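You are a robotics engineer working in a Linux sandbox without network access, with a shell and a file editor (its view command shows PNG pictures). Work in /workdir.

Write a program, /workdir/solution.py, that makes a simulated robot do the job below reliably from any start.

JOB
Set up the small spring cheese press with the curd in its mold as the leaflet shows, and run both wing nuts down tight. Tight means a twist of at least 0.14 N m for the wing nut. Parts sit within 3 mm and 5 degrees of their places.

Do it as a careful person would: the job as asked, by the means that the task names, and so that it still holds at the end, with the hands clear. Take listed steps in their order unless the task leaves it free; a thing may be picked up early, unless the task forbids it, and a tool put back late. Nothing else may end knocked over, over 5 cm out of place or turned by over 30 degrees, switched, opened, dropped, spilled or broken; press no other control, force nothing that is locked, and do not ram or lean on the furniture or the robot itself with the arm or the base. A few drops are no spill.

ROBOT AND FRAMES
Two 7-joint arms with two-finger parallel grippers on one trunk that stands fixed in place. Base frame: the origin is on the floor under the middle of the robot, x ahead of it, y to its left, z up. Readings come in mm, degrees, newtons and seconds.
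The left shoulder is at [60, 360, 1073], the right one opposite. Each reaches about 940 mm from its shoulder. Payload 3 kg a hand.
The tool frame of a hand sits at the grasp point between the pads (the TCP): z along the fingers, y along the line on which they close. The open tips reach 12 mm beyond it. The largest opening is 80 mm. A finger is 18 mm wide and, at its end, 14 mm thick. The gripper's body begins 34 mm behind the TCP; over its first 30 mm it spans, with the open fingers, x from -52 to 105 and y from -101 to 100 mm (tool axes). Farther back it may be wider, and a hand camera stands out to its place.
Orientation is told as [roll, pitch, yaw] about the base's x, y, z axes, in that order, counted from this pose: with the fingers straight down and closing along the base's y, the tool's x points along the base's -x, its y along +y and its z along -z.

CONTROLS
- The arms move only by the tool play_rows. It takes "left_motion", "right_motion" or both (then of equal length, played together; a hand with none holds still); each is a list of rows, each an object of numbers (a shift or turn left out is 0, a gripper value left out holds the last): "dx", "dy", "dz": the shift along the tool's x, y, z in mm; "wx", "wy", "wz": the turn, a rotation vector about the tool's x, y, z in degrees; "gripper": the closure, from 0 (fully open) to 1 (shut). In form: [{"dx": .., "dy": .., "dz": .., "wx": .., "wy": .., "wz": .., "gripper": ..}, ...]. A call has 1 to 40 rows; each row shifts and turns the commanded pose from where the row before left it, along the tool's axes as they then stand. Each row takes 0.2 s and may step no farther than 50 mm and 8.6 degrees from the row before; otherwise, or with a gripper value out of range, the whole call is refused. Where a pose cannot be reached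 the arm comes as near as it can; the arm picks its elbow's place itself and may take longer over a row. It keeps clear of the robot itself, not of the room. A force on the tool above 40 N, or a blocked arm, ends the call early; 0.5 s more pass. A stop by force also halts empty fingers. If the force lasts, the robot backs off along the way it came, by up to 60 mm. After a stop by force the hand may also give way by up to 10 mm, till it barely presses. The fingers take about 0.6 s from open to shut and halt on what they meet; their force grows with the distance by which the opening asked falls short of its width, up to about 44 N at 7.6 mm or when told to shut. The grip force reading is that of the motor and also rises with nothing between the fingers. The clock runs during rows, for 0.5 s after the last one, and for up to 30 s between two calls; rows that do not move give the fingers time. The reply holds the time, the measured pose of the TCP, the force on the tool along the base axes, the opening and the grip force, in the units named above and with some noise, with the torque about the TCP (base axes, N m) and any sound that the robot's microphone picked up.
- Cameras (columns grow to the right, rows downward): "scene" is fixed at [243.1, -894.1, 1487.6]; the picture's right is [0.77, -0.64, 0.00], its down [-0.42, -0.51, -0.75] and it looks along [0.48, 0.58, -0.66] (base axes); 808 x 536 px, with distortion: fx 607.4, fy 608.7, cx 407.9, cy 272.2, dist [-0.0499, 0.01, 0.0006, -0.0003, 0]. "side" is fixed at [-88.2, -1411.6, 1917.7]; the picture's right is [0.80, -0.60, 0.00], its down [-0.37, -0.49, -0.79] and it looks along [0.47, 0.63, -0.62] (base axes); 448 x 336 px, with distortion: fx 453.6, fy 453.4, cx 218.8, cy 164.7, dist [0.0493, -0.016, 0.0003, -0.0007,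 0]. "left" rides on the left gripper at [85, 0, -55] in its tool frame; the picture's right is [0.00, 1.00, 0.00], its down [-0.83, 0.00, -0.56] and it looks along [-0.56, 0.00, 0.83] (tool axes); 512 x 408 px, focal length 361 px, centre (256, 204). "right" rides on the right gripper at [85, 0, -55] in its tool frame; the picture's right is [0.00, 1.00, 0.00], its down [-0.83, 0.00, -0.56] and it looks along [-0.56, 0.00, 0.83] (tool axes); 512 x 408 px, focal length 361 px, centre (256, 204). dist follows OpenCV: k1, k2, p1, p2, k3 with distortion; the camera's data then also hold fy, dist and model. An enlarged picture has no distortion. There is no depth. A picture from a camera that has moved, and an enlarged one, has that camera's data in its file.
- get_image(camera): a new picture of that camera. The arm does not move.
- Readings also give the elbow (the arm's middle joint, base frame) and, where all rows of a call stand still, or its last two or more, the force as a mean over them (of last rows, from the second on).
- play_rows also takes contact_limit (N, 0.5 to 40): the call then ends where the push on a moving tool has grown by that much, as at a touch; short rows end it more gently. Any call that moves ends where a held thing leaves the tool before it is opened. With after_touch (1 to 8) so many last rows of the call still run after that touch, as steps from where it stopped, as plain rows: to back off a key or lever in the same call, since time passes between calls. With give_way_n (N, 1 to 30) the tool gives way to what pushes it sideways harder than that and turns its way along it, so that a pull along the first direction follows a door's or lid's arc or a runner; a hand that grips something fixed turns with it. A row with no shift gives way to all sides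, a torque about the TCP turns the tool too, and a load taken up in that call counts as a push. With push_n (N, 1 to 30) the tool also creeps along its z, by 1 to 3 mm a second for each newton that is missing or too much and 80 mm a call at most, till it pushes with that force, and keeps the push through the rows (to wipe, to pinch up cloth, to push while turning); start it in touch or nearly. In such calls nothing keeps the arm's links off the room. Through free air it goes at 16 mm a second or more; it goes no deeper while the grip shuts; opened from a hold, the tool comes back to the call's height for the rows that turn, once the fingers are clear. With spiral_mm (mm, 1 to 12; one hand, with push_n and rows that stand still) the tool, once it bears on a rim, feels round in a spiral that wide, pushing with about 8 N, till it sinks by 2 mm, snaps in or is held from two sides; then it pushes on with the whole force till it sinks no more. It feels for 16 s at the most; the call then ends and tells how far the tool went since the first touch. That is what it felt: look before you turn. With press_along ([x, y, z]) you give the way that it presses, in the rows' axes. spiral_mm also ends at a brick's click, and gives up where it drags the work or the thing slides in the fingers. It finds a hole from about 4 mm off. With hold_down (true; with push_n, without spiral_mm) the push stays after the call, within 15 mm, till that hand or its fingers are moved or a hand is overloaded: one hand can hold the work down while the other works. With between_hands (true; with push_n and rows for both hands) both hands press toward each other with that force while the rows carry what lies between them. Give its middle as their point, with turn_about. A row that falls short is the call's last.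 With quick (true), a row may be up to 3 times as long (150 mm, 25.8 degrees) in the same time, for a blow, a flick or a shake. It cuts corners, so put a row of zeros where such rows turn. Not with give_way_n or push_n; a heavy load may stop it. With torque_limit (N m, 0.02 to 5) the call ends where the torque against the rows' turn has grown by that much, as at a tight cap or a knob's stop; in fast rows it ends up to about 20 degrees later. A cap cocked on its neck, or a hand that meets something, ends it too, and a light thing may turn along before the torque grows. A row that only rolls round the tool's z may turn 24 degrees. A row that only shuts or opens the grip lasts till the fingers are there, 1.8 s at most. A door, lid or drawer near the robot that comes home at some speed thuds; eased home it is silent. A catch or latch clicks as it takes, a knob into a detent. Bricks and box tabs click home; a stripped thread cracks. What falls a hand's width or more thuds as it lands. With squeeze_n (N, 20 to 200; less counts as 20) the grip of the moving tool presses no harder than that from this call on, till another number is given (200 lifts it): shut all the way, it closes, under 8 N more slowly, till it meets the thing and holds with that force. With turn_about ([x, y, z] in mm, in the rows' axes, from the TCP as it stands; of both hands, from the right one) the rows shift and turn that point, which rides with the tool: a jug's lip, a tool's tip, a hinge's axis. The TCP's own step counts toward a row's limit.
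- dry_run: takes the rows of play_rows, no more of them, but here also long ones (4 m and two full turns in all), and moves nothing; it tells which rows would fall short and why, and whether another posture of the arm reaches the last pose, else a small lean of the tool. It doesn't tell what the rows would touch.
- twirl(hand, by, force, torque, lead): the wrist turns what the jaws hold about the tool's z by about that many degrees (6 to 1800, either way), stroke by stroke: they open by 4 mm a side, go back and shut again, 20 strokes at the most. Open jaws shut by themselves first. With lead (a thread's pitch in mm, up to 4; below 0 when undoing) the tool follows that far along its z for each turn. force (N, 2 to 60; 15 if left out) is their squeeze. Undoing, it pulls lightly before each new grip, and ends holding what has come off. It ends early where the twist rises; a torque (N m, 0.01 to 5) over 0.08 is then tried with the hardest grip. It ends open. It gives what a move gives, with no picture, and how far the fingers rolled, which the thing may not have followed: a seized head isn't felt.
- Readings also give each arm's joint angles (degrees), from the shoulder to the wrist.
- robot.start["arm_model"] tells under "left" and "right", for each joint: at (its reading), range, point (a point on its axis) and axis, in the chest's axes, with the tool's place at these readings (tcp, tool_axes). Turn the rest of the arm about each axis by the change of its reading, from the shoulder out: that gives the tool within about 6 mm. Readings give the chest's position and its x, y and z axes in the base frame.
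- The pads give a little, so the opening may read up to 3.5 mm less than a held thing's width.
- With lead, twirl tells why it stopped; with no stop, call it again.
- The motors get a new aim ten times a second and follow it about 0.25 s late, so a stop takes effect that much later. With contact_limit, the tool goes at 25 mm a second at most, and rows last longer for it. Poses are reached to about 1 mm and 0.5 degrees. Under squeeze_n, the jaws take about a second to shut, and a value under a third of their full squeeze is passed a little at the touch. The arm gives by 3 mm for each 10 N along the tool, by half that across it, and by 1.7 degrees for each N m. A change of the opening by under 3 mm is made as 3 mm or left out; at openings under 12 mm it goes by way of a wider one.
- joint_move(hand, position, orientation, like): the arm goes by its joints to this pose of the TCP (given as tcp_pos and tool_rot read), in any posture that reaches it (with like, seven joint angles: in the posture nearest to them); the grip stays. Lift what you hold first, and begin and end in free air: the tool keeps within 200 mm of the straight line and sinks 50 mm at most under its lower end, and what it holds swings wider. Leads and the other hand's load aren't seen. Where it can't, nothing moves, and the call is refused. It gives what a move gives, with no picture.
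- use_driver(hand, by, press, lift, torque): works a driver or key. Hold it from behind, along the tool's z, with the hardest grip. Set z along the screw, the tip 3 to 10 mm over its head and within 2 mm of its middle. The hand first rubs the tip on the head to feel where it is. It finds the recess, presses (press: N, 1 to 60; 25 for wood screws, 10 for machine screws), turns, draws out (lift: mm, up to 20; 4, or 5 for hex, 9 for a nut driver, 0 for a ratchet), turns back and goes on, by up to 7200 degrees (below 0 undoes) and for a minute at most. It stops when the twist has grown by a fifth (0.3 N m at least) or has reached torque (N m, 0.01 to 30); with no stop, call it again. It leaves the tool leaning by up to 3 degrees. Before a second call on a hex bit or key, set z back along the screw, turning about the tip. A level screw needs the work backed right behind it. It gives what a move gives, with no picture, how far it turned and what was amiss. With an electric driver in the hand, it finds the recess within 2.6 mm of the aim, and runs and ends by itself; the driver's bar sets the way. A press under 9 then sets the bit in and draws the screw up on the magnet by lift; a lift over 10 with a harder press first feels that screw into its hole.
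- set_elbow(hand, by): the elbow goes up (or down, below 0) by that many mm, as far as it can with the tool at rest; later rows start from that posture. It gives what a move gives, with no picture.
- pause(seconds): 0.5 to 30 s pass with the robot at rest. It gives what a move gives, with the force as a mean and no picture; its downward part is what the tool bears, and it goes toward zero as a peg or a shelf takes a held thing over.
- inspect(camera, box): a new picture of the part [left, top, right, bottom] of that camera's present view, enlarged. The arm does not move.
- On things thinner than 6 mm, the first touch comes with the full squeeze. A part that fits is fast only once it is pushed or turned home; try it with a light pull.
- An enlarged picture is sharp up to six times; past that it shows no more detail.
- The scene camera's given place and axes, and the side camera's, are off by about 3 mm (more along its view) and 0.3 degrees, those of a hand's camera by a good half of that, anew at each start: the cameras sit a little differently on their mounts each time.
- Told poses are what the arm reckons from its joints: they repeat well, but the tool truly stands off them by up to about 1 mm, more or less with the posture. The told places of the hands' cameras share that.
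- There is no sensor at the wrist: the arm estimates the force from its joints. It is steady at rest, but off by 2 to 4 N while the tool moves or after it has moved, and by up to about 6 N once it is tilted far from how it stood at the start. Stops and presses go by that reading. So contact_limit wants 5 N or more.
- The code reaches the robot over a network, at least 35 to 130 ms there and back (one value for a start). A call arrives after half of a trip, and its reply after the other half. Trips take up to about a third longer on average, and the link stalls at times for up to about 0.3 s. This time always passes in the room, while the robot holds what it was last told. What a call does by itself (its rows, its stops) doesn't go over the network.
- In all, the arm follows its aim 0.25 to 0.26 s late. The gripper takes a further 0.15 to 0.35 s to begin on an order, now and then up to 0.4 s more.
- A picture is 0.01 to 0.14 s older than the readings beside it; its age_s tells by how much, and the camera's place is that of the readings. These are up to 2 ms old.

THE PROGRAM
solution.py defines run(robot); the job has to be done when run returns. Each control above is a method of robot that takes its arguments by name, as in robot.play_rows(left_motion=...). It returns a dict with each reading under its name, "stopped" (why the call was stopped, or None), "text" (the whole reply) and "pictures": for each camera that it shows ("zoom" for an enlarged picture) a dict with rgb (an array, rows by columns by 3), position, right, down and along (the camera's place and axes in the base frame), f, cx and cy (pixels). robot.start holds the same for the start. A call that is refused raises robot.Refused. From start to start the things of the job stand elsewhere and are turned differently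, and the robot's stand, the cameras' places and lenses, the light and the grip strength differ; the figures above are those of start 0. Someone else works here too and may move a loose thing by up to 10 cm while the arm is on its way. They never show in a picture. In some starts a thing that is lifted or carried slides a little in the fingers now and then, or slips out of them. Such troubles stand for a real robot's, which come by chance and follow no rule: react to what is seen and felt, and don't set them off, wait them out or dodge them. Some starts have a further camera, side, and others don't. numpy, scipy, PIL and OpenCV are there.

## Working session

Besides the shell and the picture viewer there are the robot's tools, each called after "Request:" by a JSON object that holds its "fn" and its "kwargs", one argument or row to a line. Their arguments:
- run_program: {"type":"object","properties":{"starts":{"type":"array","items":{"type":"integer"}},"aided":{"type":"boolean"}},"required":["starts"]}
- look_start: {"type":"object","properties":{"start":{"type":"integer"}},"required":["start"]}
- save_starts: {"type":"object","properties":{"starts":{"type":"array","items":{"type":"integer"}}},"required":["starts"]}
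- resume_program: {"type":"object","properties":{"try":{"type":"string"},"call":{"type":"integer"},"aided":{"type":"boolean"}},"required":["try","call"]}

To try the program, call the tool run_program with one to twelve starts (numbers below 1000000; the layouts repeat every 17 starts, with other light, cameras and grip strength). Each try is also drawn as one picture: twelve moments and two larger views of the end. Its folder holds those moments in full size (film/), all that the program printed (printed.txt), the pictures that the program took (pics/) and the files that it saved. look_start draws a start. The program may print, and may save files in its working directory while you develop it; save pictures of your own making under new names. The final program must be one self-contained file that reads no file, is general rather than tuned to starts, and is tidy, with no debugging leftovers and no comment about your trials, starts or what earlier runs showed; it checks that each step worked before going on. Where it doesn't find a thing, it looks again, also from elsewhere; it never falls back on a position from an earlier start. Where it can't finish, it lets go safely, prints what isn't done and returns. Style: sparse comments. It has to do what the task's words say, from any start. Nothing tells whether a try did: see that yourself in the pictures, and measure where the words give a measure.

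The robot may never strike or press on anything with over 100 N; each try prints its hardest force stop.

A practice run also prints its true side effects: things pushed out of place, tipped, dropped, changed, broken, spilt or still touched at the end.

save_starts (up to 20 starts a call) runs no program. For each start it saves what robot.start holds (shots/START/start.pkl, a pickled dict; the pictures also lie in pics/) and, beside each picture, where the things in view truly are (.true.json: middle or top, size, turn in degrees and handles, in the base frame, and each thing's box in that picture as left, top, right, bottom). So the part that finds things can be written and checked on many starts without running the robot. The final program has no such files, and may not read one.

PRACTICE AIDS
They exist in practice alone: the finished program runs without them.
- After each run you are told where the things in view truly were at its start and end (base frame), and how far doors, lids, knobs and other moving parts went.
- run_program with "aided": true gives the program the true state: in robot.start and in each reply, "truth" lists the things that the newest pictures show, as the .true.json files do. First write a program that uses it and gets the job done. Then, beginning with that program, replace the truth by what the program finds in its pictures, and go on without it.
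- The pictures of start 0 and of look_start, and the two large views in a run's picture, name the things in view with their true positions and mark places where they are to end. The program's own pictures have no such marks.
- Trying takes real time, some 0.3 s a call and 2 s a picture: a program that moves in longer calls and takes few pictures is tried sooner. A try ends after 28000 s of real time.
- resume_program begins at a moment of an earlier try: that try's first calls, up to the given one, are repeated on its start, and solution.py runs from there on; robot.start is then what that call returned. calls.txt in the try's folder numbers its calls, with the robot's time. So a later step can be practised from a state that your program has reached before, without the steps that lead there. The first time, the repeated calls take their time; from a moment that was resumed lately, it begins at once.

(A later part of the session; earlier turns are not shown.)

```bash
cd /workdir; cat runs/054_start91/log.txt | grep -v "elbow raised\|seatfit\|lowered\|grip [235]" | sed "s/ q \[[^]]*\]//; s/\.0\([,)]\)/\1/g" | cut -c1-190
```

```text
    0   TRUTH begin base [ 699. -174.] 169.0 dish(0,1) mold(0,1) foll(0,2) push(0,2) cros(0,0) nuts [(625, 908, -180), (773, 914, -136)]
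 1576   seated True nut [ 0.    0.   -4.09] lean 0.7
 1607     STOP r [ 624.8 -158.7  911.5] y109 s0.0 err [-0.6  0.8 -3.4] F [0.1, 1.1, 1.1] M 0.34 w 15.9 15.9 ['fingers rolled: 31.0', 'strokes: 1', 'stopped: the grip shut on nothing']
 1615   PRESS turned -0.1
 1620   seated True nut [ 0.    0.   -4.41] lean 0.1
 1630     grip 0.0 r [ 624.9 -159.5  914.1] y113 s0.1 err [ 0.1 -0.1  0.1] F [-0.6, -0.5, 1.5] M 0.32 w 15.2 26.7 
 1633     TURN 17 sank 0.0 M 0.63 F [ 1.9 -0.7  2. ] w 15.9 26.4 None
 1642   PRESS turned -0.5
 1646   seated True nut [ 0.    0.   -4.93] lean 0.3
 1658     grip 0.0 r [ 624.2 -159.2  914. ] y104 s0.1 err [-0.7  0.5  0.3] F [0.9, 0.4, 2.2] M 0.31 w 15.2 27.2 
 1661     STOP r [ 624.4 -159.4  914.4] y96 s0.1 err [-0.5  0.3  0.7] F [1.9, 3.5, 1.6] M 0.4 w 15.5 27.1 ['stopped in row 8 (right hand): the torque grew by the amount asked; the commanded 
 1661     TURN 9 sank -0.4 M 0.4 F [1.9 3.5 1.6] w 15.5 27.1 stopped in row 8 (right hand): the torque grew by the amount asked; the commanded pose is 
 1669   PRESS turned -0.2
 1669   TRUTH 0 base [ 698. -174.] 169.0 dish(0,1) mold(0,1) foll(0,2) push(0,2) cros(1,0) nuts [(625, 908, 128), (772, 914, -137)]
 1675   seated True nut [ 0.  -0.   1.2] lean 0.1
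 1755     STOP r [ 771.3 -190.8  916.2] y-98 s0.7 err [ 0.6 -2.7 -4. ] F [1, -0.1, 1.5] M 0.21 w 57.7 0.0 ['fingers rolled: 1130.0', 'strokes: 7']
 1764   seated True nut [ 0.   0.  -2.7] lean 0.2
 1836     STOP r [ 771.3 -191.6  911.3] y88 s0.5 err [ 0.2  0.  -4.7] F [0.5, -0.6, 1.0] M 0.36 w 15.9 15.9 ['fingers rolled: 569.0', 'strokes: 5', 'stopped: the grip shut on nothing']
 1845   PRESS turned -0.5
 1850   seated True nut [ 0.    0.   -4.53] lean 0.1
 1860     grip 0.0 r [ 771.2 -190.8  914.3] y95 s0.3 err [0.2 0.2 0.1] F [0.8, -1.1, 1.1] M 0.4 w 15.2 27.4 
 1864     TURN 17 sank -0.3 M 0.53 F [-2.2 -2.5  2.4] w 15.9 26.7 None
 1874   PRESS turned -2.2
 1878   seated True nut [ 0.    0.   -4.81] lean 0.7
 1890     grip 0.0 r [ 769.6 -191.1  914. ] y86 s0.2 err [ 2.3  0.9 -0.2] F [1.3, -0.8, 0.9] M 0.35 w 15.2 26.4 
 1894     TURN 17 sank -0.2 M 0.58 F [-0.3 -1.4  2.2] w 16.3 27.1 None
 1902   PRESS turned -8.5
 1902   TRUTH 1 base [ 700. -162.] 157.0 dish(0,1) mold(0,1) foll(1,2) push(1,2) cros(0,0) nuts [(631, 908, 117), (769, 908, -77)]
```

```bash
cd /workdir && cat src/[a-y]_*.py > solution.py && python -m py_compile solution.py && cp solution.py dev/final_055.py && head -30 solution.py && python -m pyflakes solution.py 2>/dev/null | head; grep -n "#" solution.py | cut -c1-150 | head -60
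```

```text
"""Assembles the spring cheese press and tightens its wing nuts.

Parts are found by fitting edge models to the pictures of the hand cameras.
Lengths are in mm, angles in degrees, poses are 4x4 matrices in the base frame.
"""
import collections
import contextlib
import copy
import functools
import itertools

import cv2
import numpy as np
from scipy.spatial.transform import Rotation

UP = np.array([0.0, 0.0, 1.0])


# ---------------------------------------------------------------- geometry

def unit(v):
    v = np.asarray(v, float)
    return v / np.maximum(np.linalg.norm(v, axis=-1, keepdims=True), 1e-9)


def length(v):
    return float(np.linalg.norm(v))


def dot(a, b):
19:# ---------------------------------------------------------------- geometry
248:# ---------------------------------------------------------------- the parts
295:# Lightness, redness and yellowness against the wood all round, with their spreads.
301:# For things found by their edges: the height of the rim, and the floors they may stand on above the table.
307:# The leans at which a thing may rest.
311:# The leans from which a thing falls upright when it is let go.
344:# ---------------------------------------------------------------- edge fitting
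346:# How much larger or smaller than its shape a thing may look.
502:# ---------------------------------------------------------------- the arms
761:        # The readings stand a little off the camera's place; keep them in step with it.
768:# ---------------------------------------------------------------- finding things
992:        # The leaflet and whatever else lies beyond the bare top count as a steep bank.
1090:# ---------------------------------------------------------------- planning
1095:# Holds, best first: the turns at which the jaws may close, the point pinched, the width there and its depth on the pads.
1107:# Things that lie may also be taken by their ends: the middle between these, the width there and the depth on the pads.
1112:# With flat set, the thing is so low that the fingertips have to feel for the floor.
1115:# Poses where a thing is to go, their costs, how far it may be let fall there, and from what height it comes down.
1429:# ---------------------------------------------------------------- moving and looking
1664:# ---------------------------------------------------------------- handling the parts
1666:# What leads each part into place; the heights over the table of its foot there and where it is first led;
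1667:# how far it may be let fall, and how far off centre and aslant it may look once it is seated.
1679:# The curd is only nipped by so much, which should give at least that force; the small parts are squeezed lightly.
1681:# Pinched by its wall, the dish looks farther from the camera than it ends up when it is let go.
1983:# ---------------------------------------------------------------- the job
1985:# The thread, how far a nut runs down it, the width of its boss, and the twists (N m) that end running down and the last nip.
1987:# How far the mold may stand off the middle of the base.
```

Request:
{"fn": "run_program", "kwargs": {
  "starts": [102,103,104,105,106,107]
}}

```text
start 102: the program ran to its end; ended at 845 s after 643 calls; force stops 0; side effects: none; picture: runs/055_start102/film.png
truly, at the start (base frame, mm): spring press base middle [811.0, -206.0, 825.0], turned -97.0 degrees; whey dish middle [860.0, 162.0, 768.0], turned 178.0 degrees; cheese mold middle [747.0, 55.0, 787.0], turned 94.0 degrees; drained curd middle [839.0, -385.0, 778.0], turned -90.0 degrees; maple follower middle [926.0, -537.0, 761.0], turned 36.0 degrees; walnut pusher middle [839.0, -550.0, 772.0], turned -90.0 degrees; oak crossbar middle [755.0, -465.0, 774.0], turned -90.0 degrees; spring cup middle [643.0, 163.0, 762.0], turned -107.0 degrees; press spring middle [718.0, 171.0, 771.0], turned -9.0 degrees; wide washer middle [675.0, 74.0, 766.0], turned -91.0 degrees; spring cup middle [644.0, -376.0, 762.0], turned 163.0 degrees; press spring middle [627.0, -553.0, 759.0], turned -134.0 degrees; wide washer middle [685.0, -495.0, 766.0], turned -90.0 degrees; wing nut middle [701.0, -33.0, 755.0], turned -156.0 degrees; wing nut middle [654.0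, -639.0, 753.0], turned 124.0 degrees; cheese mold board middle [751.0, 103.0, 758.0], turned -91.0 degrees
truly, at the end (base frame, mm): spring press base middle [706.0, -175.0, 825.0], turned -40.0 degrees; whey dish middle [707.0, -176.0, 772.0], turned 153.0 degrees; cheese mold middle [707.0, -177.0, 795.0], turned 84.0 degrees; drained curd middle [717.0, 17.0, 778.0], turned -135.0 degrees; maple follower middle [926.0, -537.0, 761.0], turned 36.0 degrees; walnut pusher middle [839.0, -550.0, 772.0], turned -90.0 degrees; oak crossbar middle [755.0, -465.0, 774.0], turned -90.0 degrees; spring cup middle [643.0, 163.0, 762.0], turned -107.0 degrees; press spring middle [718.0, 171.0, 771.0], turned -9.0 degrees; wide washer middle [675.0, 74.0, 766.0], turned -91.0 degrees; spring cup middle [644.0, -376.0, 762.0], turned 163.0 degrees; press spring middle [627.0, -553.0, 759.0], turned -134.0 degrees; wide washer middle [685.0, -495.0, 766.0], turned -90.0 degrees; wing nut middle [655.0, -284.0, 755.0], turned 75.0 degrees; wing nut middle [654.0, -639.0, 753.0], turned 124.0 degrees
trying again: the jaws did not close on the curd as they should
trying again: the jaws did not close on the curd as they should
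trying again: the jaws did not close on the curd as they should
trying again: the jaws did not close on the curd as they should
trying again: the jaws did not close on the curd as they should
trying again: stopped in row 1 (right hand): the held thing left the tool; the commanded pose is now the measured one
trying again: the curd keeps sliding in the fingers
trying again: the jaws did not close on the curd as they should
stopped (the jaws did not close on the curd as they should); not done: put on a curd, put on a follower, centre the mold, put on a pusher, put on a bar, put on a cup, put on a cup, put on a spring, put on a spring, put on a washer, put on a washer, put on a nut, put on a nut, tighten wing nut 1, tighten wing nut 2

start 103: the program ran to its end; ended at 1845 s after 1205 calls; force stops 0; side effects: none; picture: runs/055_start103/film.png
truly, at the start (base frame, mm): spring press base middle [797.0, -119.0, 825.0], turned -3.0 degrees; whey dish middle [869.0, 241.0, 768.0], turned 70.0 degrees; cheese mold middle [759.0, 94.0, 787.0], turned -62.0 degrees; drained curd middle [839.0, -335.0, 778.0], turned -90.0 degrees; maple follower middle [917.0, -390.0, 761.0], turned 162.0 degrees; walnut pusher middle [915.0, -484.0, 760.0], turned 170.0 degrees; oak crossbar middle [755.0, -415.0, 774.0], turned -90.0 degrees; spring cup middle [623.0, 125.0, 750.0], turned 60.0 degrees; press spring middle [633.0, 224.0, 759.0], turned -15.0 degrees; wide washer middle [685.0, 105.0, 766.0], turned -90.0 degrees; spring cup middle [670.0, -310.0, 762.0], turned -170.0 degrees; press spring middle [653.0, -388.0, 771.0], turned -98.0 degrees; wide washer middle [685.0, -445.0, 766.0], turned -90.0 degrees; wing nut middle [751.0, 10.0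, 765.0], turned -4.0 degrees; wing nut middle [629.0, -553.0, 753.0], turned -95.0 degrees; cheese mold board middle [760.0, 135.0, 758.0], turned -90.0 degrees
truly, at the end (base frame, mm): spring press base middle [679.0, -110.0, 825.0], turned -25.0 degrees; whey dish middle [678.0, -109.0, 772.0], turned -31.0 degrees; cheese mold middle [678.0, -110.0, 795.0], turned -72.0 degrees; drained curd middle [678.0, -108.0, 786.0], turned 17.0 degrees; maple follower middle [679.0, -110.0, 823.0], turned 78.0 degrees; walnut pusher middle [679.0, -109.0, 834.0], turned -94.0 degrees; oak crossbar middle [679.0, -110.0, 856.0], turned -25.0 degrees; spring cup middle [611.0, -78.0, 868.0], turned 33.0 degrees; press spring middle [610.0, -79.0, 880.0], turned -36.0 degrees; wide washer middle [610.0, -78.0, 895.0], turned -114.0 degrees; spring cup middle [747.0, -141.0, 868.0], turned 163.0 degrees; press spring middle [746.0, -141.0, 880.0], turned -107.0 degrees; wide washer middle [747.0, -141.0, 895.0], turned -102.0 degrees; wing nut middle [611.0, -78.0, 908.0], turned 175.0 degrees; wing nut middle [747.0, -142.0, 908.0], turned -80.0 degrees
trying again: the jaws did not close on the curd as they should
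trying again: the jaws did not close on the curd as they should
trying again: the jaws did not close on the curd as they should
trying again: the jaws did not close on the curd as they should
trying again: the jaws did not close on the curd as they should
trying again: the jaws did not close on the curd as they should
trying again: stopped in row 1 (right hand): the held thing left the tool; the commanded pose is now the measured one
the press is set up and both wing nuts are tight

start 104: the program ran to its end; ended at 1570 s after 992 calls; force stops 0; side effects: none; picture: runs/055_start104/film.png
truly, at the start (base frame, mm): spring press base middle [864.0, -122.0, 825.0], turned -3.0 degrees; whey dish middle [841.0, 180.0, 768.0], turned 98.0 degrees; cheese mold middle [791.0, 50.0, 787.0], turned -72.0 degrees; drained curd middle [839.0, -385.0, 778.0], turned -90.0 degrees; maple follower middle [839.0, -470.0, 773.0], turned -90.0 degrees; walnut pusher middle [931.0, -421.0, 760.0], turned -154.0 degrees; oak crossbar middle [755.0, -465.0, 774.0], turned -90.0 degrees; spring cup middle [688.0, 176.0, 762.0], turned -85.0 degrees; press spring middle [629.0, 197.0, 759.0], turned -108.0 degrees; wide washer middle [699.0, 74.0, 766.0], turned -92.0 degrees; spring cup middle [707.0, -397.0, 762.0], turned 105.0 degrees; press spring middle [626.0, -416.0, 759.0], turned 121.0 degrees; wide washer middle [685.0, -495.0, 766.0], turned -90.0 degrees; wing nut middle [666.0, -78.0, 753.0], turned 86.0 degrees; wing nut middle [702.0, -623.0, 753.0], turned 65.0 degrees; curd board middle [760.0, -465.0, 758.0], turned -90.0 degrees
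truly, at the end (base frame, mm): spring press base middle [703.0, -156.0, 825.0], turned -4.0 degrees; whey dish middle [703.0, -155.0, 772.0], turned 79.0 degrees; cheese mold middle [703.0, -156.0, 795.0], turned -75.0 degrees; drained curd middle [702.0, -154.0, 786.0], turned -123.0 degrees; maple follower middle [702.0, -155.0, 823.0], turned -108.0 degrees; walnut pusher middle [702.0, -157.0, 834.0], turned 82.0 degrees; oak crossbar middle [703.0, -155.0, 856.0], turned 176.0 degrees; spring cup middle [777.0, -161.0, 868.0], turned -104.0 degrees; press spring middle [777.0, -161.0, 880.0], turned -118.0 degrees; wide washer middle [778.0, -161.0, 895.0], turned -51.0 degrees; spring cup middle [628.0, -151.0, 868.0], turned 95.0 degrees; press spring middle [629.0, -151.0, 880.0], turned 111.0 degrees; wide washer middle [628.0, -151.0, 895.0], turned -114.0 degrees; wing nut middle [778.0, -161.0, 908.0], turned 106.0 degrees; wing nut middle [628.0, -151.0, 908.0], turned 83.0 degrees
trying again: the nut is not where it was
the press is set up and both wing nuts are tight

start 105: the program ran to its end; ended at 1922 s after 1303 calls; force stops 0; side effects: none; picture: runs/055_start105/film.png
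truly, at the start (base frame, mm): spring press base middle [814.0, -200.0, 825.0], turned -87.0 degrees; whey dish middle [846.0, 130.0, 768.0], turned -143.0 degrees; cheese mold middle [800.0, 15.0, 787.0], turned -90.0 degrees; drained curd middle [839.0, -385.0, 778.0], turned -90.0 degrees; maple follower middle [827.0, -531.0, 773.0], turned -79.0 degrees; walnut pusher middle [923.0, -520.0, 760.0], turned 13.0 degrees; oak crossbar middle [755.0, -465.0, 774.0], turned -90.0 degrees; spring cup middle [706.0, 234.0, 757.0], turned 179.0 degrees; press spring middle [741.0, 70.0, 771.0], turned -29.0 degrees; wide washer middle [685.0, 55.0, 766.0], turned -90.0 degrees; spring cup middle [685.0, -375.0, 762.0], turned -90.0 degrees; press spring middle [655.0, -419.0, 771.0], turned -118.0 degrees; wide washer middle [685.0, -495.0, 766.0], turned -90.0 degrees; wing nut middle [694.0, -78.0, 753.0], turned -146.0 degrees; wing nut middle [672.0, -626.0, 753.0], turned -67.0 degrees; cheese mold board middle [760.0, 85.0, 758.0], turned -90.0 degrees
truly, at the end (base frame, mm): spring press base middle [703.0, -189.0, 825.0], turned -51.0 degrees; whey dish middle [703.0, -190.0, 772.0], turned -136.0 degrees; cheese mold middle [702.0, -189.0, 795.0], turned -126.0 degrees; drained curd middle [701.0, -189.0, 786.0], turned -112.0 degrees; maple follower middle [702.0, -188.0, 823.0], turned -84.0 degrees; walnut pusher middle [703.0, -188.0, 834.0], turned 135.0 degrees; oak crossbar middle [703.0, -189.0, 856.0], turned -51.0 degrees; spring cup middle [656.0, -131.0, 868.0], turned -14.0 degrees; press spring middle [657.0, -131.0, 880.0], turned -35.0 degrees; wide washer middle [656.0, -131.0, 895.0], turned -88.0 degrees; spring cup middle [750.0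, -247.0, 868.0], turned -95.0 degrees; press spring middle [750.0, -247.0, 880.0], turned -117.0 degrees; wide washer middle [750.0, -247.0, 895.0], turned 84.0 degrees; wing nut middle [656.0, -130.0, 908.0], turned -61.0 degrees; wing nut middle [750.0, -248.0, 908.0], turned 104.0 degrees
trying again: stopped in row 7 (left hand): the held thing left the tool; the commanded pose is now the measured one
trying again: the jaws did not close on the curd as they should
trying again: stopped in row 11 (right hand): the held thing left the tool; the commanded pose is now the measured one
trying again: stopped in row 3 (right hand): the held thing left the tool; the commanded pose is now the measured one
the press is set up and both wing nuts are tight

start 106: the program ran to its end; ended at 1716 s after 1101 calls; force stops 0; side effects: none; picture: runs/055_start106/film.png
truly, at the start (base frame, mm): spring press base middle [779.0, -197.0, 825.0], turned -165.0 degrees; whey dish middle [806.0, 185.0, 768.0], turned 77.0 degrees; cheese mold middle [755.0, 43.0, 787.0], turned 47.0 degrees; drained curd middle [843.0, -393.0, 778.0], turned -89.0 degrees; maple follower middle [845.0, -528.0, 773.0], turned 59.0 degrees; walnut pusher middle [934.0, -460.0, 760.0], turned 67.0 degrees; oak crossbar middle [760.0, -474.0, 774.0], turned -89.0 degrees; spring cup middle [686.0, 194.0, 762.0], turned 159.0 degrees; press spring middle [634.0, 62.0, 753.0], turned -87.0 degrees; wide washer middle [687.0, 55.0, 766.0], turned -90.0 degrees; spring cup middle [793.0, -616.0, 757.0], turned -5.0 degrees; press spring middle [691.0, -414.0, 771.0], turned -89.0 degrees; wide washer middle [690.0, -505.0, 766.0], turned -89.0 degrees; wing nut middle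 [640.0, -17.0, 754.0], turned -150.0 degrees; wing nut middle [646.0, -546.0, 765.0], turned -61.0 degrees; curd board middle [765.0, -474.0, 758.0], turned -89.0 degrees
truly, at the end (base frame, mm): spring press base middle [701.0, -167.0, 825.0], turned 153.0 degrees; whey dish middle [701.0, -166.0, 772.0], turned 5.0 degrees; cheese mold middle [702.0, -167.0, 795.0], turned 20.0 degrees; drained curd middle [700.0, -167.0, 786.0], turned -99.0 degrees; maple follower middle [701.0, -167.0, 823.0], turned 49.0 degrees; walnut pusher middle [701.0, -167.0, 834.0], turned -165.0 degrees; oak crossbar middle [702.0, -167.0, 856.0], turned -26.0 degrees; spring cup middle [634.0, -134.0, 868.0], turned 132.0 degrees; press spring middle [634.0, -134.0, 880.0], turned -153.0 degrees; wide washer middle [634.0, -134.0, 895.0], turned -116.0 degrees; spring cup middle [769.0, -200.0, 868.0], turned 41.0 degrees; press spring middle [769.0, -199.0, 880.0], turned -114.0 degrees; wide washer middle [769.0, -200.0, 895.0], turned -101.0 degrees; wing nut middle [634.0, -133.0, 908.0], turned -82.0 degrees; wing nut middle [768.0, -200.0, 908.0], turned 98.0 degrees
trying again: stopped in row 1 (right hand): the held thing left the tool; the commanded pose is now the measured one
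trying again: the pusher is not where it was
the press is set up and both wing nuts are tight

start 107: the program ran to its end; ended at 1506 s after 966 calls; force stops 0; side effects: none; picture: runs/055_start107/film.png
truly, at the start (base frame, mm): spring press base middle [816.0, -192.0, 825.0], turned 5.0 degrees; whey dish middle [820.0, 188.0, 768.0], turned -120.0 degrees; cheese mold middle [800.0, 15.0, 787.0], turned -90.0 degrees; drained curd middle [839.0, -385.0, 778.0], turned -90.0 degrees; maple follower middle [860.0, -523.0, 773.0], turned -103.0 degrees; walnut pusher middle [931.0, -485.0, 760.0], turned 78.0 degrees; oak crossbar middle [755.0, -465.0, 774.0], turned -90.0 degrees; spring cup middle [638.0, 76.0, 756.0], turned 127.0 degrees; press spring middle [662.0, 138.0, 771.0], turned -28.0 degrees; wide washer middle [685.0, 55.0, 766.0], turned -90.0 degrees; spring cup middle [685.0, -375.0, 762.0], turned -90.0 degrees; press spring middle [670.0, -624.0, 759.0], turned 41.0 degrees; wide washer middle [685.0, -495.0, 766.0], turned -90.0 degrees; wing nut middle [723.0, -14.0, 765.0], turned -21.0 degrees; wing nut middle [749.0, -610.0, 753.0], turned -41.0 degrees; cheese mold board middle [760.0, 85.0, 758.0], turned -90.0 degrees
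truly, at the end (base frame, mm): spring press base middle [700.0, -157.0, 825.0], turned -19.0 degrees; whey dish middle [700.0, -156.0, 772.0], turned 178.0 degrees; cheese mold middle [699.0, -156.0, 795.0], turned -107.0 degrees; drained curd middle [698.0, -157.0, 786.0], turned -81.0 degrees; maple follower middle [699.0, -156.0, 823.0], turned -92.0 degrees; walnut pusher middle [699.0, -157.0, 834.0], turned -12.0 degrees; oak crossbar middle [701.0, -158.0, 856.0], turned -19.0 degrees; spring cup middle [629.0, -134.0, 868.0], turned 110.0 degrees; press spring middle [630.0, -134.0, 880.0], turned -57.0 degrees; wide washer middle [629.0, -133.0, 895.0], turned -108.0 degrees; spring cup middle [771.0, -181.0, 868.0], turned -108.0 degrees; press spring middle [771.0, -182.0, 880.0], turned 23.0 degrees; wide washer middle [772.0, -181.0, 895.0], turned -33.0 degrees; wing nut middle [629.0, -133.0, 908.0], turned -74.0 degrees; wing nut middle [771.0, -181.0, 908.0], turned 106.0 degrees
the press is set up and both wing nuts are tight
```

```bash
cd /workdir && sed -n 1,255p src/h_work.py
```

```text
# ---------------------------------------------------------------- handling the parts

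# What leads each part into place; the heights over the table of its foot there and where it is first led;
# how far it may be let fall, and how far off centre and aslant it may look once it is seated.
Seat = collections.namedtuple('Seat', 'guide foot mouth fall play lean')
SEATS = {'dish': Seat('rods', RECESS, SLAB, 1.5, 2.8, 1.6),
         'mold': Seat('dish', 20, 27, 2, 3, 3),
         'curd': Seat('mold', 20, 80, 46, 5.5, 6),
         'follower': Seat('mold', 62, 80, 6, 3.5, 4.5),
         'pusher': Seat('follower', 74, 94, 6, 3.5, 4.5),
         'bar': Seat('rods', 104, ROD_TOP, 8, 3, 3),
         'cup': Seat('rod', 118, ROD_TOP, 25, 3, 6),
         'spring': Seat('rod', 120, ROD_TOP, 6, 4, 8),
         'washer': Seat('rod', 148, ROD_TOP, 5, 3, 8),
         'nut': Seat('rod', ROD_TOP - 2, ROD_TOP, 1, 3, 6)}
# The curd is only nipped by so much, which should give at least that force; the small parts are squeezed lightly.
CURD_NIP, CURD_FORCE, LIGHT_SQUEEZE, FULL_SQUEEZE = 5.2, 1.7, 20, 200
# Pinched by its wall, the dish looks farther from the camera than it ends up when it is let go.
DISH_SETBACK = np.array([1.6, 0, -0.8])
TRIES, PATIENCE = 9, 4500


class Handler(Looker):
    """Picks things up and puts them down."""

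    deadline = PATIENCE

    def carrier(self):
        return next((arm for arm in self.arms if arm.held), None)

    def feel(self, arm):
        """Finds how the held thing sits between the pads."""
        thing = arm.held
        if arm.width < max(arm.held_width - 5, 1) or arm.squeeze < 0.3:
            raise Trouble(f'the {thing.kind} has left the hand')
        near = apply(arm.load, thing.shape.middle) if thing.shape.radius < 45 else np.array([0, 0, 10.0])
        view = arm.view(apply(arm.tool, near), min(1.15 * thing.shape.radius + 8, 70), past_load=False)
        squash = np.diag([1, arm.squash, 1, 1])
        axes, T = arm.tool[:3, :3], arm.tool @ squash @ arm.load
        starts = [shifted(rotated(T, turn(axes[:, 1], pitch), arm.tool[:3, 3]), axes @ (x, 0, z))
                  for pitch, x, z in itertools.product((0, -15, 15), (0, -4, 4), (0, -4, 4, 9))]
        fits = [Fit(thing.shape, start, [view], (2, 0.4, 2, 3, 6, 3), axes=axes) for start in starts]
        marks = np.array([apply(T, thing.shape.middle), apply(arm.tool, [0, 0, 5])])

        def merit(fit):
            middle, pinch = apply(fit.pose @ np.linalg.inv(T), marks) - marks
            return fit.gain - 0.15 * (max(middle[2] - 2, 0) ** 2 + max(length(pinch[:2]) - 1.5, 0) ** 2)
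        stayed = fits[0].refine(1.0, 0.6, 0.4, 0.25)
        slid = best_fit(fits[1:], (2.0, 1.2, 0.7, 0.4, 0.25), merit)
        fit = slid if merit(slid) > 1.15 * merit(stayed) + 0.2 else stayed
        if fit.score < FAINT:
            raise Trouble(f'the {thing.kind} does not show in the hand')
        load = np.linalg.inv(arm.tool @ squash) @ fit.pose
        arm.load = pose(load[:3, 3] + (thing.kind == 'dish') * DISH_SETBACK, Rotation.from_matrix(load[:3, :3]).as_matrix())

    def roomy(self, arm, tool, width):
        """That pose, raised till the jaws have room between that width and the full one."""
        room = self.scene.terrain().headroom(arm, tool[None], np.linspace(width, FULLY_OPEN, 6), 2)[0]
        return raised(tool, np.clip(5 - room, 0, 140))

    def leave(self, arm, tool):
        arm.move(self.roomy(arm, tool, arm.width))
        arm.grip(FULLY_OPEN)

    def shove(self, thing, doubt):
        push = Planner(self.scene, self.arms, thing, None, doubt).shove()
        if not push:
            raise Trouble(f'no hand can take the {thing.kind} where it lies')
        arm, start, stop, end = push
        self.travel(arm, self.roomy(arm, raised(start, 45), 0))
        arm.grip(0)
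        arm.settle(raised(start, 20))
        arm.touch_down(start[2, 3])
        arm.move(raised(arm.aim, 2))
        if arm.tool[2, 3] < start[2, 3] + 5:
            arm.follow(arm.track([shifted(arm.aim, (stop - start)[:3, 3])], 4), contact_limit=10)
            thing.pose = shifted(thing.pose, end - thing.middle)
        self.leave(arm, raised(shifted(arm.aim, 3 * unit((start - stop)[:3, 3])), 45))

    def size_up(self, thing, goal, doubt):
        """Looks at a thing from where the hand will come, until the way to take it is settled."""
        grasp = Planner(self.scene, self.arms, thing, goal(), doubt).plan()[0]
        for looks in range(6):
            views = self.examine(thing, grasp.arm, grasp.tool[:3, :3]) if grasp else self.examine(thing)
            self.recognise(thing, views)
            before, grasp = grasp, Planner(self.scene, self.arms, thing, goal(), doubt).plan()[0]
            if not grasp:
                self.shove(thing, doubt)
            elif before and grasp.arm is before.arm and (looks or apart(grasp.tool, before.tool) < 20):
                return grasp, views
        raise Trouble(f'no hand can take the {thing.kind} where it lies')

    def close_on(self, thing, grasp):
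        """Shuts the jaws and tells whether they have the thing; the curd holds badly where it has been dented."""
        arm = grasp.arm
        if thing.kind != 'curd':
            arm.grip(0, squeeze_n=LIGHT_SQUEEZE if thing.shape.radius < 25 else FULL_SQUEEZE)
            if thing.kind == 'nut' and abs(arm.width - grasp.width) < 3:
                arm.grip(0, squeeze_n=FULL_SQUEEZE)
            arm.squash = 1.0
            return -min(4.5, grasp.width / 2) < arm.width - grasp.width < 2.5
        if not arm.grip(grasp.width - CURD_NIP - min(len(thing.dents), 2), squeeze_n=FULL_SQUEEZE):
            return False
        arm.rest(1.0)
        arm.squash = min((arm.width + 1) / grasp.width, 1.0)
        if arm.squeeze < CURD_FORCE:
            thing.dents.append(arm.tool[:3, 1])
        return arm.squeeze >= CURD_FORCE or len(thing.dents) > 2

    def take(self, thing, grasp, views, doubt):
        arm, seen = grasp.arm, grasp.tool @ grasp.load
        thing.pose = seen
        clear = np.clip(thing.top - grasp.tool[2, 3] + 20, 12, 45)
        self.travel(arm, self.roomy(arm, raised(grasp.tool, clear + 25), grasp.opening))
        if thing.kind != 'base' and not thing.placed:
            self.confirm(thing, views + [self.picture(arm, thing)])
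        tool = shifted(grasp.tool, thing.middle - apply(seen, thing.shape.middle))
        arm.grip(grasp.opening)
        arm.settle(raised(tool, clear))
        (arm.touch_down if grasp.flat else arm.lower)(tool[2, 3])
        if arm.tool[2, 3] > tool[2, 3] + min(2.5 + 2 * doubt, 5):
            thing.snags.append(tool[:3, 1])
            raise Blocked(thing)
        if not self.close_on(thing, grasp):
            arm.grip(grasp.opening)
            raise Trouble(f'the jaws did not close on the {thing.kind} as they should')
        arm.held, arm.load, arm.held_width, arm.source = thing, inverse(arm.tool) @ thing.pose, arm.width, tool
        arm.load[1, 3] -= (inverse(arm.tool) @ tool)[1, 3]
        arm.misses, thing.snags = 0, []
        return arm

    def pick_up(self, thing, goal, doubt):
        arm = self.take(thing, *self.size_up(thing, goal, doubt), doubt)
        arm.move(raised(arm.aim, 25))
        self.feel(arm)

    def confirm(self, thing, views):
        """Refines a pose with a last picture that must still show the thing there."""
        fit = Fit(thing.shape, thing.pose, views, (3, 3, 3, 4, 4, 4)).refine(0.7, 0.4, 0.25)
        if Fit(thing.shape, fit.pose, views[-1:], (1, 1, 0.5, 1, 1, 1)).refine(0.4, 0.25).score < 0.5 * fit.score:
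            raise Lost(thing)
        thing.pose = fit.pose

    def line_up(self, arm, goal, doubt):
        """Holds a thing just over the place where it is to be let go; if there is none, where it came from."""
        for _ in range(3):
            release = Planner(self.scene, self.arms, arm.held, goal, doubt).let_go(arm) or Release(0, arm.source, 0.5, False)
            place, rise = release.tool @ arm.load, goal.rise if release.final else 20
            self.travel(arm, raised(release.tool, rise))
            self.feel(arm)
            tool = place @ inverse(arm.load)
            if apart(tool, release.tool) < 4 and length((tool - release.tool)[:3, 3]) < 3:
                arm.settle(raised(tool, rise - 8))
                return release._replace(tool=tool)
        raise Trouble(f'the {arm.held.kind} keeps sliding in the fingers')

    def let_go(self, arm, rest=None):
        thing = arm.held
        thing.pose = arm.tool @ arm.load if rest is None else rest
        arm.held = None
        arm.grip(min(arm.width + 9, FULLY_OPEN))
        self.leave(arm, raised(arm.aim, np.clip(thing.top - arm.tool[2, 3] + 30, 25, 70)))
        return thing

    def find_guide(self, arm, guide, axes):
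        """Looks at the part that leads the next one, and moves what is known of the press to match."""
        views = self.examine(guide, arm, axes)
        starts = [shifted(guide.pose, (x, y, 0)) for x, y in itertools.product((0, -5, 5), repeat=2)]
        fit = best_fit([Fit(guide.shape, T, views, (4, 4, 1.5, 0.5, 0.5, 2)) for T in starts], (2.0, 1.2, 0.7, 0.4, 0.25))
        if fit.score < SEEN:
            raise Lost(self.scene.base)
        return (fit.pose - guide.pose)[:3, 3]

    def find_seat(self, arm, kind, rod, release):
        """Measures where a part is to go, with the hand turned as it will be there, so that its errors cancel."""
        if not (release and release.final) or (arm.sighted is not None and apart(arm.sighted, release.tool) < 28):
            return
        self.forget_seat()
        scene, guide, axes = self.scene, SEATS[kind].guide, release.tool[:3, :3]
        if guide == 'rods':
            tips = np.array([scene.rod(i).pose[:3, 3] for i in (0, 1)])
            found = tips + [self.find_guide(arm, scene.rod(i), axes) for i in (0, 1)]
            if abs(length(found[1] - found[0]) - length(tips[1] - tips[0])) > 3.5:
                raise Lost(scene.base)
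            turned = turn(UP, bearing(found[1] - found[0]) - bearing(tips[1] - tips[0]))
            scene.move_press(shifted(rotated(pose(), turned, tips.mean(0)), (found - tips).mean(0)))
        else:
            scene.move_press(pose(self.find_guide(arm, scene.rod(rod) if guide == 'rod' else scene.all(guide)[0], axes)))
        arm.sighted = release.tool

    def forget_seat(self):
        for arm in self.arms:
            arm.sighted = None

    def seat(self, kind, rod):
        """The pose in which a part belongs on the press as it stands now."""
        base, seat = self.scene.base.pose, SEATS[kind]
        if seat.guide in STOCK:
            over = self.scene.all(seat.guide)[0].pose[:2, 3]
        else:
            over = (base if rod is None else self.scene.rod(rod).pose)[:2, 3]
        return pose(np.r_[over, base[2, 3] + seat.foot], turn(UP, bearing(base[:3, 0])))

    def seat_goal(self, kind, rod):
        seat = SEATS[kind]
        poses = spun(self.seat(kind, rod), (0, 180) if kind == 'bar' else ALL_ROUND)
        return Goal(poses, np.zeros(len(poses)), seat.fall, seat.mouth - seat.foot + 12)

    def is_seated(self, thing, rod):
        seat, top = SEATS[thing.kind], thing.shape.height * UP
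        miss = apply(thing.pose, top) - apply(self.seat(thing.kind, rod), top)
        give = 4.5 if thing.kind in ('curd', 'spring') else 3
        return length(miss[:2]) < seat.play and abs(miss[2]) < give and lean(thing.pose) < seat.lean

    def check_seat(self, thing, rod, arm=None):
        """Looks whether a part sits right; one that slides down a rod may have caught anywhere on the way."""
        views, seat = self.examine(thing, arm, arm and arm.aim[:3, :3]), SEATS[thing.kind]
        heights = np.r_[-1.7, 0, 1.7, np.arange(4.5, ROD_TOP - seat.foot if seat.mouth == ROD_TOP else 0, 2.5)]
        starts = [shifted(thing.pose, by) for by in itertools.product((0, -1.7, 1.7), (0, -1.7, 1.7), heights)]
        thing.pose, score = identify(thing.kind, starts, views, 0.7, shaded=thing.kind == 'curd')
        if score < (PLAIN if thing.kind in ('curd', 'washer') else SURE) or not self.is_seated(thing, rod):
            self.recognise(thing, views)
        if not self.is_seated(thing, rod):
            raise Trouble(f'the {thing.kind} does not sit right')
        thing.placed = True
        if SEATS[thing.kind].guide == 'rod':
            thing.pose = self.seat(thing.kind, rod)

    def thread_down(self, arm, level):
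        """Lowers a part along the rods; where it catches on a ledge or a rim, it is tried a little to each side."""
        line = arm.aim
        for side in (0, 120, 240, 60, 180, 300):
            if arm.lower(level) or arm.tool[2, 3] < level + 3:
                return
            arm.move(shifted(line, 1.4 * heading(side) + (arm.aim[2, 3] + 3 - line[2, 3]) * UP))
        arm.lower(level)

    def insert(self, arm, release, rod):
        kind, seat = arm.held.kind, SEATS[arm.held.kind]
        bottom, mouth = release.tool[2, 3] + np.array([release.fall, seat.mouth - seat.foot])
        if mouth - 4 <= bottom or arm.lower(mouth - 4, 8):
            (self.thread_down if seat.mouth == ROD_TOP else Arm.lower)(arm, bottom)
        if arm.tool[2, 3] > max(bottom + 2.5, mouth - 5):
            arm.misses += 1
            raise Trouble(f'the {kind} does not go in')
        self.check_seat(self.let_go(arm, release.tool @ arm.load), rod, arm)

    def set_down(self, arm, release):
        arm.lower(release.tool[2, 3] + release.fall)
        thing = self.let_go(arm)
        self.recognise(thing, self.examine(thing, arm, arm.aim[:3, :3]))

    def recover(self, trouble, search):
```

View /workdir/runs/055_start102/film.png

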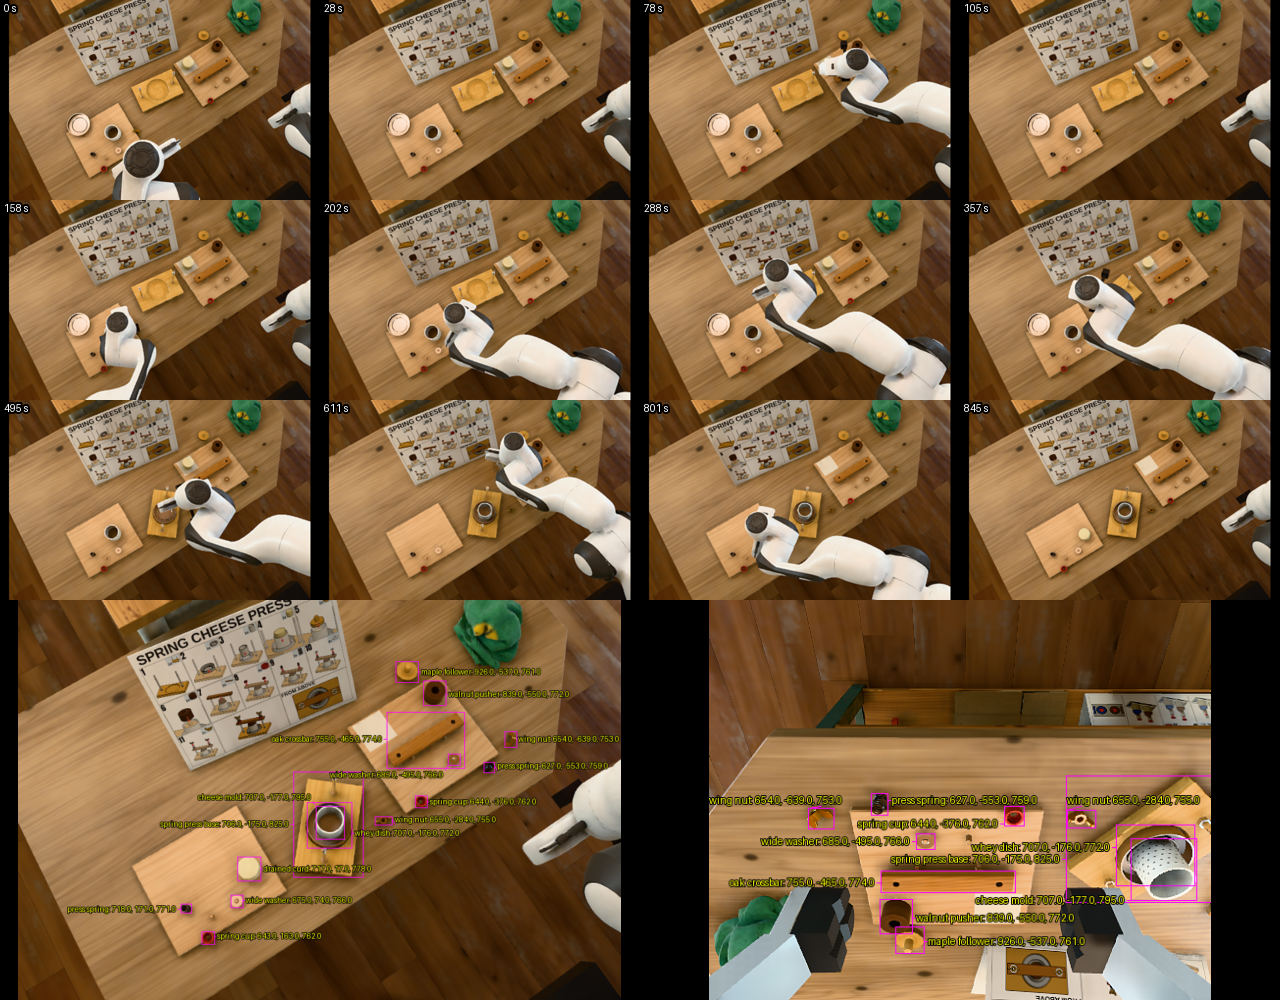

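```bash
cd /workdir && awk '$2>560' runs/055_start102/calls.txt | tr '\n' ';' | sed 's/ s play_rows/p/g; s/ s dry_run/d/g; s/ s inspect/I/g; s/ s pause/ PAUSE/g'; echo; echo; grep -h "CURD" runs/04[5-9]*/log.txt | awk '{printf "%s %s %s | ", $3,$4,$5}'; echo; grep -B3 -A3 "CURD False" runs/04[789]*/log.txt | sed "s/ q \[[^]]*\]//" | cut -c1-260 | head -40
```

```text
419 561.1p;420 561.1I;421 562.1d;422 565.4p;423 565.5I;424 565.5d;425 567.1p;426 567.1I;427 568.2d;428 569.6p;429 569.6I;430 570.8p;431 572.0p;432 574.5p;433 575.6p;434 576.6p;435 578.1 PAUSE;436 579.7 PAUSE;437 580.9p;438 582.1p;439 583.2p;440 584.1d;441 587.5p;442 587.5I;443 587.6d;444 589.2p;445 589.2I;446 590.3d;447 593.7p;448 593.7I;449 593.8d;450 595.4p;451 595.4I;452 596.7d;453 598.4p;454 598.5I;455 599.6p;456 600.8p;457 602.0p;458 603.1p;459 605.7p;460 606.7p;461 607.6p;462 609.2 PAUSE;463 610.8 PAUSE;464 612.0p;465 613.1p;466 614.3p;467 615.3d;468 622.3p;469 623.6 s set_elbow;470 623.6I;471 623.7d;472 625.3p;473 625.3I;474 626.4d;475 631.1p;476 631.2I;477 631.3d;478 633.0p;479 633.0I;480 634.3d;481 635.9p;482 635.9I;483 637.1p;484 638.3p;485 641.2p;486 642.3p;487 643.7p;488 645.2 PAUSE;489 646.8 PAUSE;490 648.0p;491 649.2p;492 650.4p;493 651.4d;494 654.8p;495 654.8I;496 654.9d;497 657.7p;498 657.7I;499 658.9d;500 662.0p;501 662.1I;502 662.2d;503 664.4p;504 664.4I;505 665.7d;506 667.3p;507 667.3I;508 668.5p;509 669.7p;510 672.6p;511 674.0p;512 675.2p;513 676.8 PAUSE;514 678.3 PAUSE;515 679.5p;516 680.7p;517 681.9p;518 682.8d;519 686.3p;520 686.3I;521 686.4d;522 688.8p;523 688.8I;524 689.9d;525 693.2p;526 693.3I;527 693.4d;528 695.1p;529 695.1I;530 696.3d;531 697.6p;532 697.7I;533 698.9p;534 700.0p;535 703.0p;536 704.1p;537 705.7 PAUSE;538 706.3p;539 707.9 PAUSE;540 709.4 PAUSE;541 709.5I;542 710.8p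;543 711.4d;544 717.6p;545 717.6I;546 719.6d;547 724.4p;548 724.4I;549 725.6d;550 727.1p;551 728.2 s set_elbow;552 728.3I;553 730.0 PAUSE;554 731.5 PAUSE;555 732.9p;556 734.1p;557 735.3p;558 736.4p;559 736.5d;560 741.3p;561 742.4 s set_elbow;562 742.5d;563 747.0p;564 747.1 s get_image;565 747.2d;566 748.9p;567 749.0 s get_image;568 749.1d;569 751.2p;570 751.2 s get_image;571 751.3d;572 753.5p;573 753.5 s get_image;574 753.6d;575 760.0p;576 760.1d;577 763.6p;578 763.7 s get_image;579 763.8d;580 766.7p;581 766.8 s get_image;582 769.1d;583 772.4p;584 772.4I;585 772.5d;586 776.0p;587 776.1I;588 777.8d;589 781.7p;590 781.8I;591 781.8d;592 783.4p;593 783.4I;594 785.1d;595 787.1p;596 787.1I;597 787.2d;598 788.8p;599 788.8I;600 790.7d;601 792.7p;602 792.7I;603 793.9p;604 795.1p;605 796.2p;606 797.4p;607 799.9p;608 801.2p;609 802.4p;610 804.0 PAUSE;611 805.5 PAUSE;612 806.7p;613 807.9p;614 809.1p;615 810.6d;616 814.3p;617 814.4I;618 814.5d;619 816.0p;620 816.1I;621 817.8d;622 820.5p;623 820.6I;624 820.7d;625 822.2p;626 822.3I;627 824.1d;628 826.5p;629 826.5I;630 826.6d;631 828.3p;632 828.3I;633 830.1d;634 832.1p;635 832.1I;636 833.3p;637 834.5p;638 837.2p;639 838.4p;640 839.5p;641 839.6d;642 844.6p;643 845.5 s set_elbow;

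True 43.7 3.3 | True 44.4 2.6 | True 44.5 2.6 | True 44.6 2.2 | True 44.5 2.6 | True 44.8 2.5 | False 44.8 1.4 | True 40.2 17.1 | False 44.2 0.2 | True 43.8 2.2 | True 43.7 2.8 | True 44.6 2.4 | True 44.3 2.7 | False 45.1 2.1 | True 44.8 2.9 | True 44.5 2.4 | False 44.8 1.5 | False 42.9 0.1 | False 44.8 1.5 | True 44.1 3.3 | True 44.4 2.0 | False 44.1 2.9 | True 44.7 2.6 | 
runs/047_start84/log.txt-  390     grip 63.5 r [ 840.5 -337.   844.3] y-15 s4.8 err [ 1.9 -1.7  2.4] F [-0.8, 0.3, 0.4] M -0.2 w 64.0 0.1 
runs/047_start84/log.txt-  396     lowered True 0.6 over the level F [ 0.7  0.  -1.5]
runs/047_start84/log.txt-  397     grip 44.3 r [ 838.9 -335.9  790.1] y-15 s4.6 err [ 2.3 -1.8  2.5] F [0.6, 0.0, -1.5] M -0.07 w 44.8 2.0 
runs/047_start84/log.txt:  399   CURD False 44.8 1.4
runs/047_start84/log.txt-  400     grip 63.5 r [ 838.9 -335.9  790.1] y-15 s4.6 err [0. 0. 0.] F [0.8, 0.0, -1.5] M -0.08 w 63.6 0.1 
runs/047_start84/log.txt-  400 TROUBLE the jaws did not close on the curd as they should
runs/047_start84/log.txt-  407   plan curd n72 right grasp 0.9 [ 838.9 -335.8  789.4] y75 s4.0 open 64 -> final 1.0 [ 710.5 -132.   798.4] y51 s4.0 fall 40.8 lean 0 0.2s
--
runs/047_start87/log.txt-  393     grip 63.5 r [ 838.9 -385.   841.2] y-15 s5.3 err [-0.2 -0.2 -0.4] F [-2.3, 1.4, 0.9] M 0.24 w 63.6 0.0 
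runs/047_start87/log.txt-  398     lowered True -0.2 over the level F [-0.5  0.9  0.5]
runs/047_start87/log.txt-  399     grip 44.3 r [ 839.5 -385.1  788.4] y-15 s4.9 err [-0.1 -0.6 -0.3] F [-0.5, 1.0, 0.1] M 0.11 w 45.4 1.5 
runs/047_start87/log.txt:  401   CURD False 44.2 0.2
runs/047_start87/log.txt-  402     grip 63.5 r [ 839.4 -385.1  788.4] y-15 s4.9 err [-0.2 -0.6 -0.3] F [-0.4, 1.0, 0.2] M 0.11 w 63.6 0.0 
runs/047_start87/log.txt-  402 TROUBLE the jaws did not close on the curd as they should
runs/047_start87/log.txt-  409   plan curd n73 right grasp 1.0 [ 839.5 -385.8  788.5] y75 s8.0 open 64 -> final 1.2 [ 681.1 -188.2  797.7] y39 s8.0 fall 41.0 lean 0 0.2s
--
runs/049_start91/log.txt-  552     lowered True -0.0 over the level F [1.9 1.1 1.1]
runs/049_start91/log.txt-  554     STOP r [ 838.8 -385.1  788.3] y15 s4.5 err [ 0.2  0.1 -0. ] F [1.8, 1.0, 1.0] M 0.39 w 45.1 2.1 ['stopped in row 1 (right hand): the held thing left the tool; the commanded pose is now the measured one']
runs/049_start91/log.txt-  554     grip 44.3 r [ 838.8 -385.1  788.3] y15 s4.5 err [0. 0. 0.] F [1.8, 1.0, 1.0] M 0.39 w 45.1 2.1 ['stopped in row 1 (right hand): the held thing left the tool; the commanded pose is now the measured one']
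runs/049_start91/log.txt:  554   CURD False 45.1 2.1
runs/049_start91/log.txt-  555     grip 63.5 r [ 838.7 -385.1  788.3] y15 s4.5 err [-0.1  0.   0. ] F [1.7, 0.9, 1.1] M 0.4 w 63.3 0.0 
runs/049_start91/log.txt-  555 TROUBLE the jaws did not close on the curd as they should
runs/049_start91/log.txt-  562   plan curd n74 right grasp 0.2 [ 838.1 -385.3  788.2] y15 s8.6 open 64 -> final 0.9 [ 700.3 -172.5  799.3] y19 s8.0 fall 39.3 lean 0 0.1s
--
runs/049_start93/log.txt-  498     grip 63.5 r [ 838.4 -386.6  840.2] y-15 s4.5 err [-0.5 -1.  -1.5] F [1.2, -0.6, 0.4] M -0.02 w 63.8 0.1 
runs/049_start93/log.txt-  501     lowered True -0.1 over the level F [-0.1  0.2  0.9]
runs/049_start93/log.txt-  503     grip 44.3 r [ 838.6 -386.5  789. ] y-15 s4.5 err [-0.4 -1.  -1.4] F [-0.3, 0.5, 0.8] M -0.06 w 44.8 1.9 
runs/049_start93/log.txt:  504   CURD False 44.8 1.5
runs/049_start93/log.txt-  505     grip 63.5 r [ 838.6 -386.5  789. ] y-15 s4.5 err [-0.4 -1.  -1.4] F [-0.2, 0.4, 0.8] M -0.05 w 63.8 0.2 
runs/049_start93/log.txt-  505 TROUBLE the jaws did not close on the curd as they should
runs/049_start93/log.txt-  512   plan curd n75 right grasp 1.0 [ 839.3 -386.   789.1] y75 s4.0 open 64 -> final 1.1 [ 708.6 -187.2  798.7] y86 s4.0 fall 40.4 lean 0 0.2s
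--
runs/049_start93/log.txt-  533     grip 63.5 r [ 839.7 -386.9  842.4] y75 s4.5 err [ 0.6 -0.3  1.1] F [-0.1, -1.9, 0.5] M 0.17 w 63.8 0.1 
runs/049_start93/log.txt-  538     lowered True -1.0 over the level F [ 0.3 -0.1  3. ]
runs/049_start93/log.txt-  539     grip 43.3 r [ 839.8 -386.5  793.7] y75 s4.5 err [ 0.6 -0.9  0.6] F [0.4, -0.1, 3.0] M 0.06 w 42.9 0.0 
runs/049_start93/log.txt:  541   CURD False 42.9 0.1
runs/049_start93/log.txt-  542     grip 63.5 r [ 839.8 -386.5  793.8] y75 s4.5 err [ 0.6 -0.9  0.7] F [0.4, -0.1, 2.9] M 0.05 w 63.8 0.2 
runs/049_start93/log.txt-  542 TROUBLE the jaws did not close on the curd as they should
runs/049_start93/log.txt-  548   plan curd n73 right grasp 4.6 [ 839.5 -386.4  787.7] y75 s4.6 open 64 -> final 1.2 [ 708.8 -186.5  799. ] y101 s4.0 fall 40.4 lean 0 0.2s
--
```

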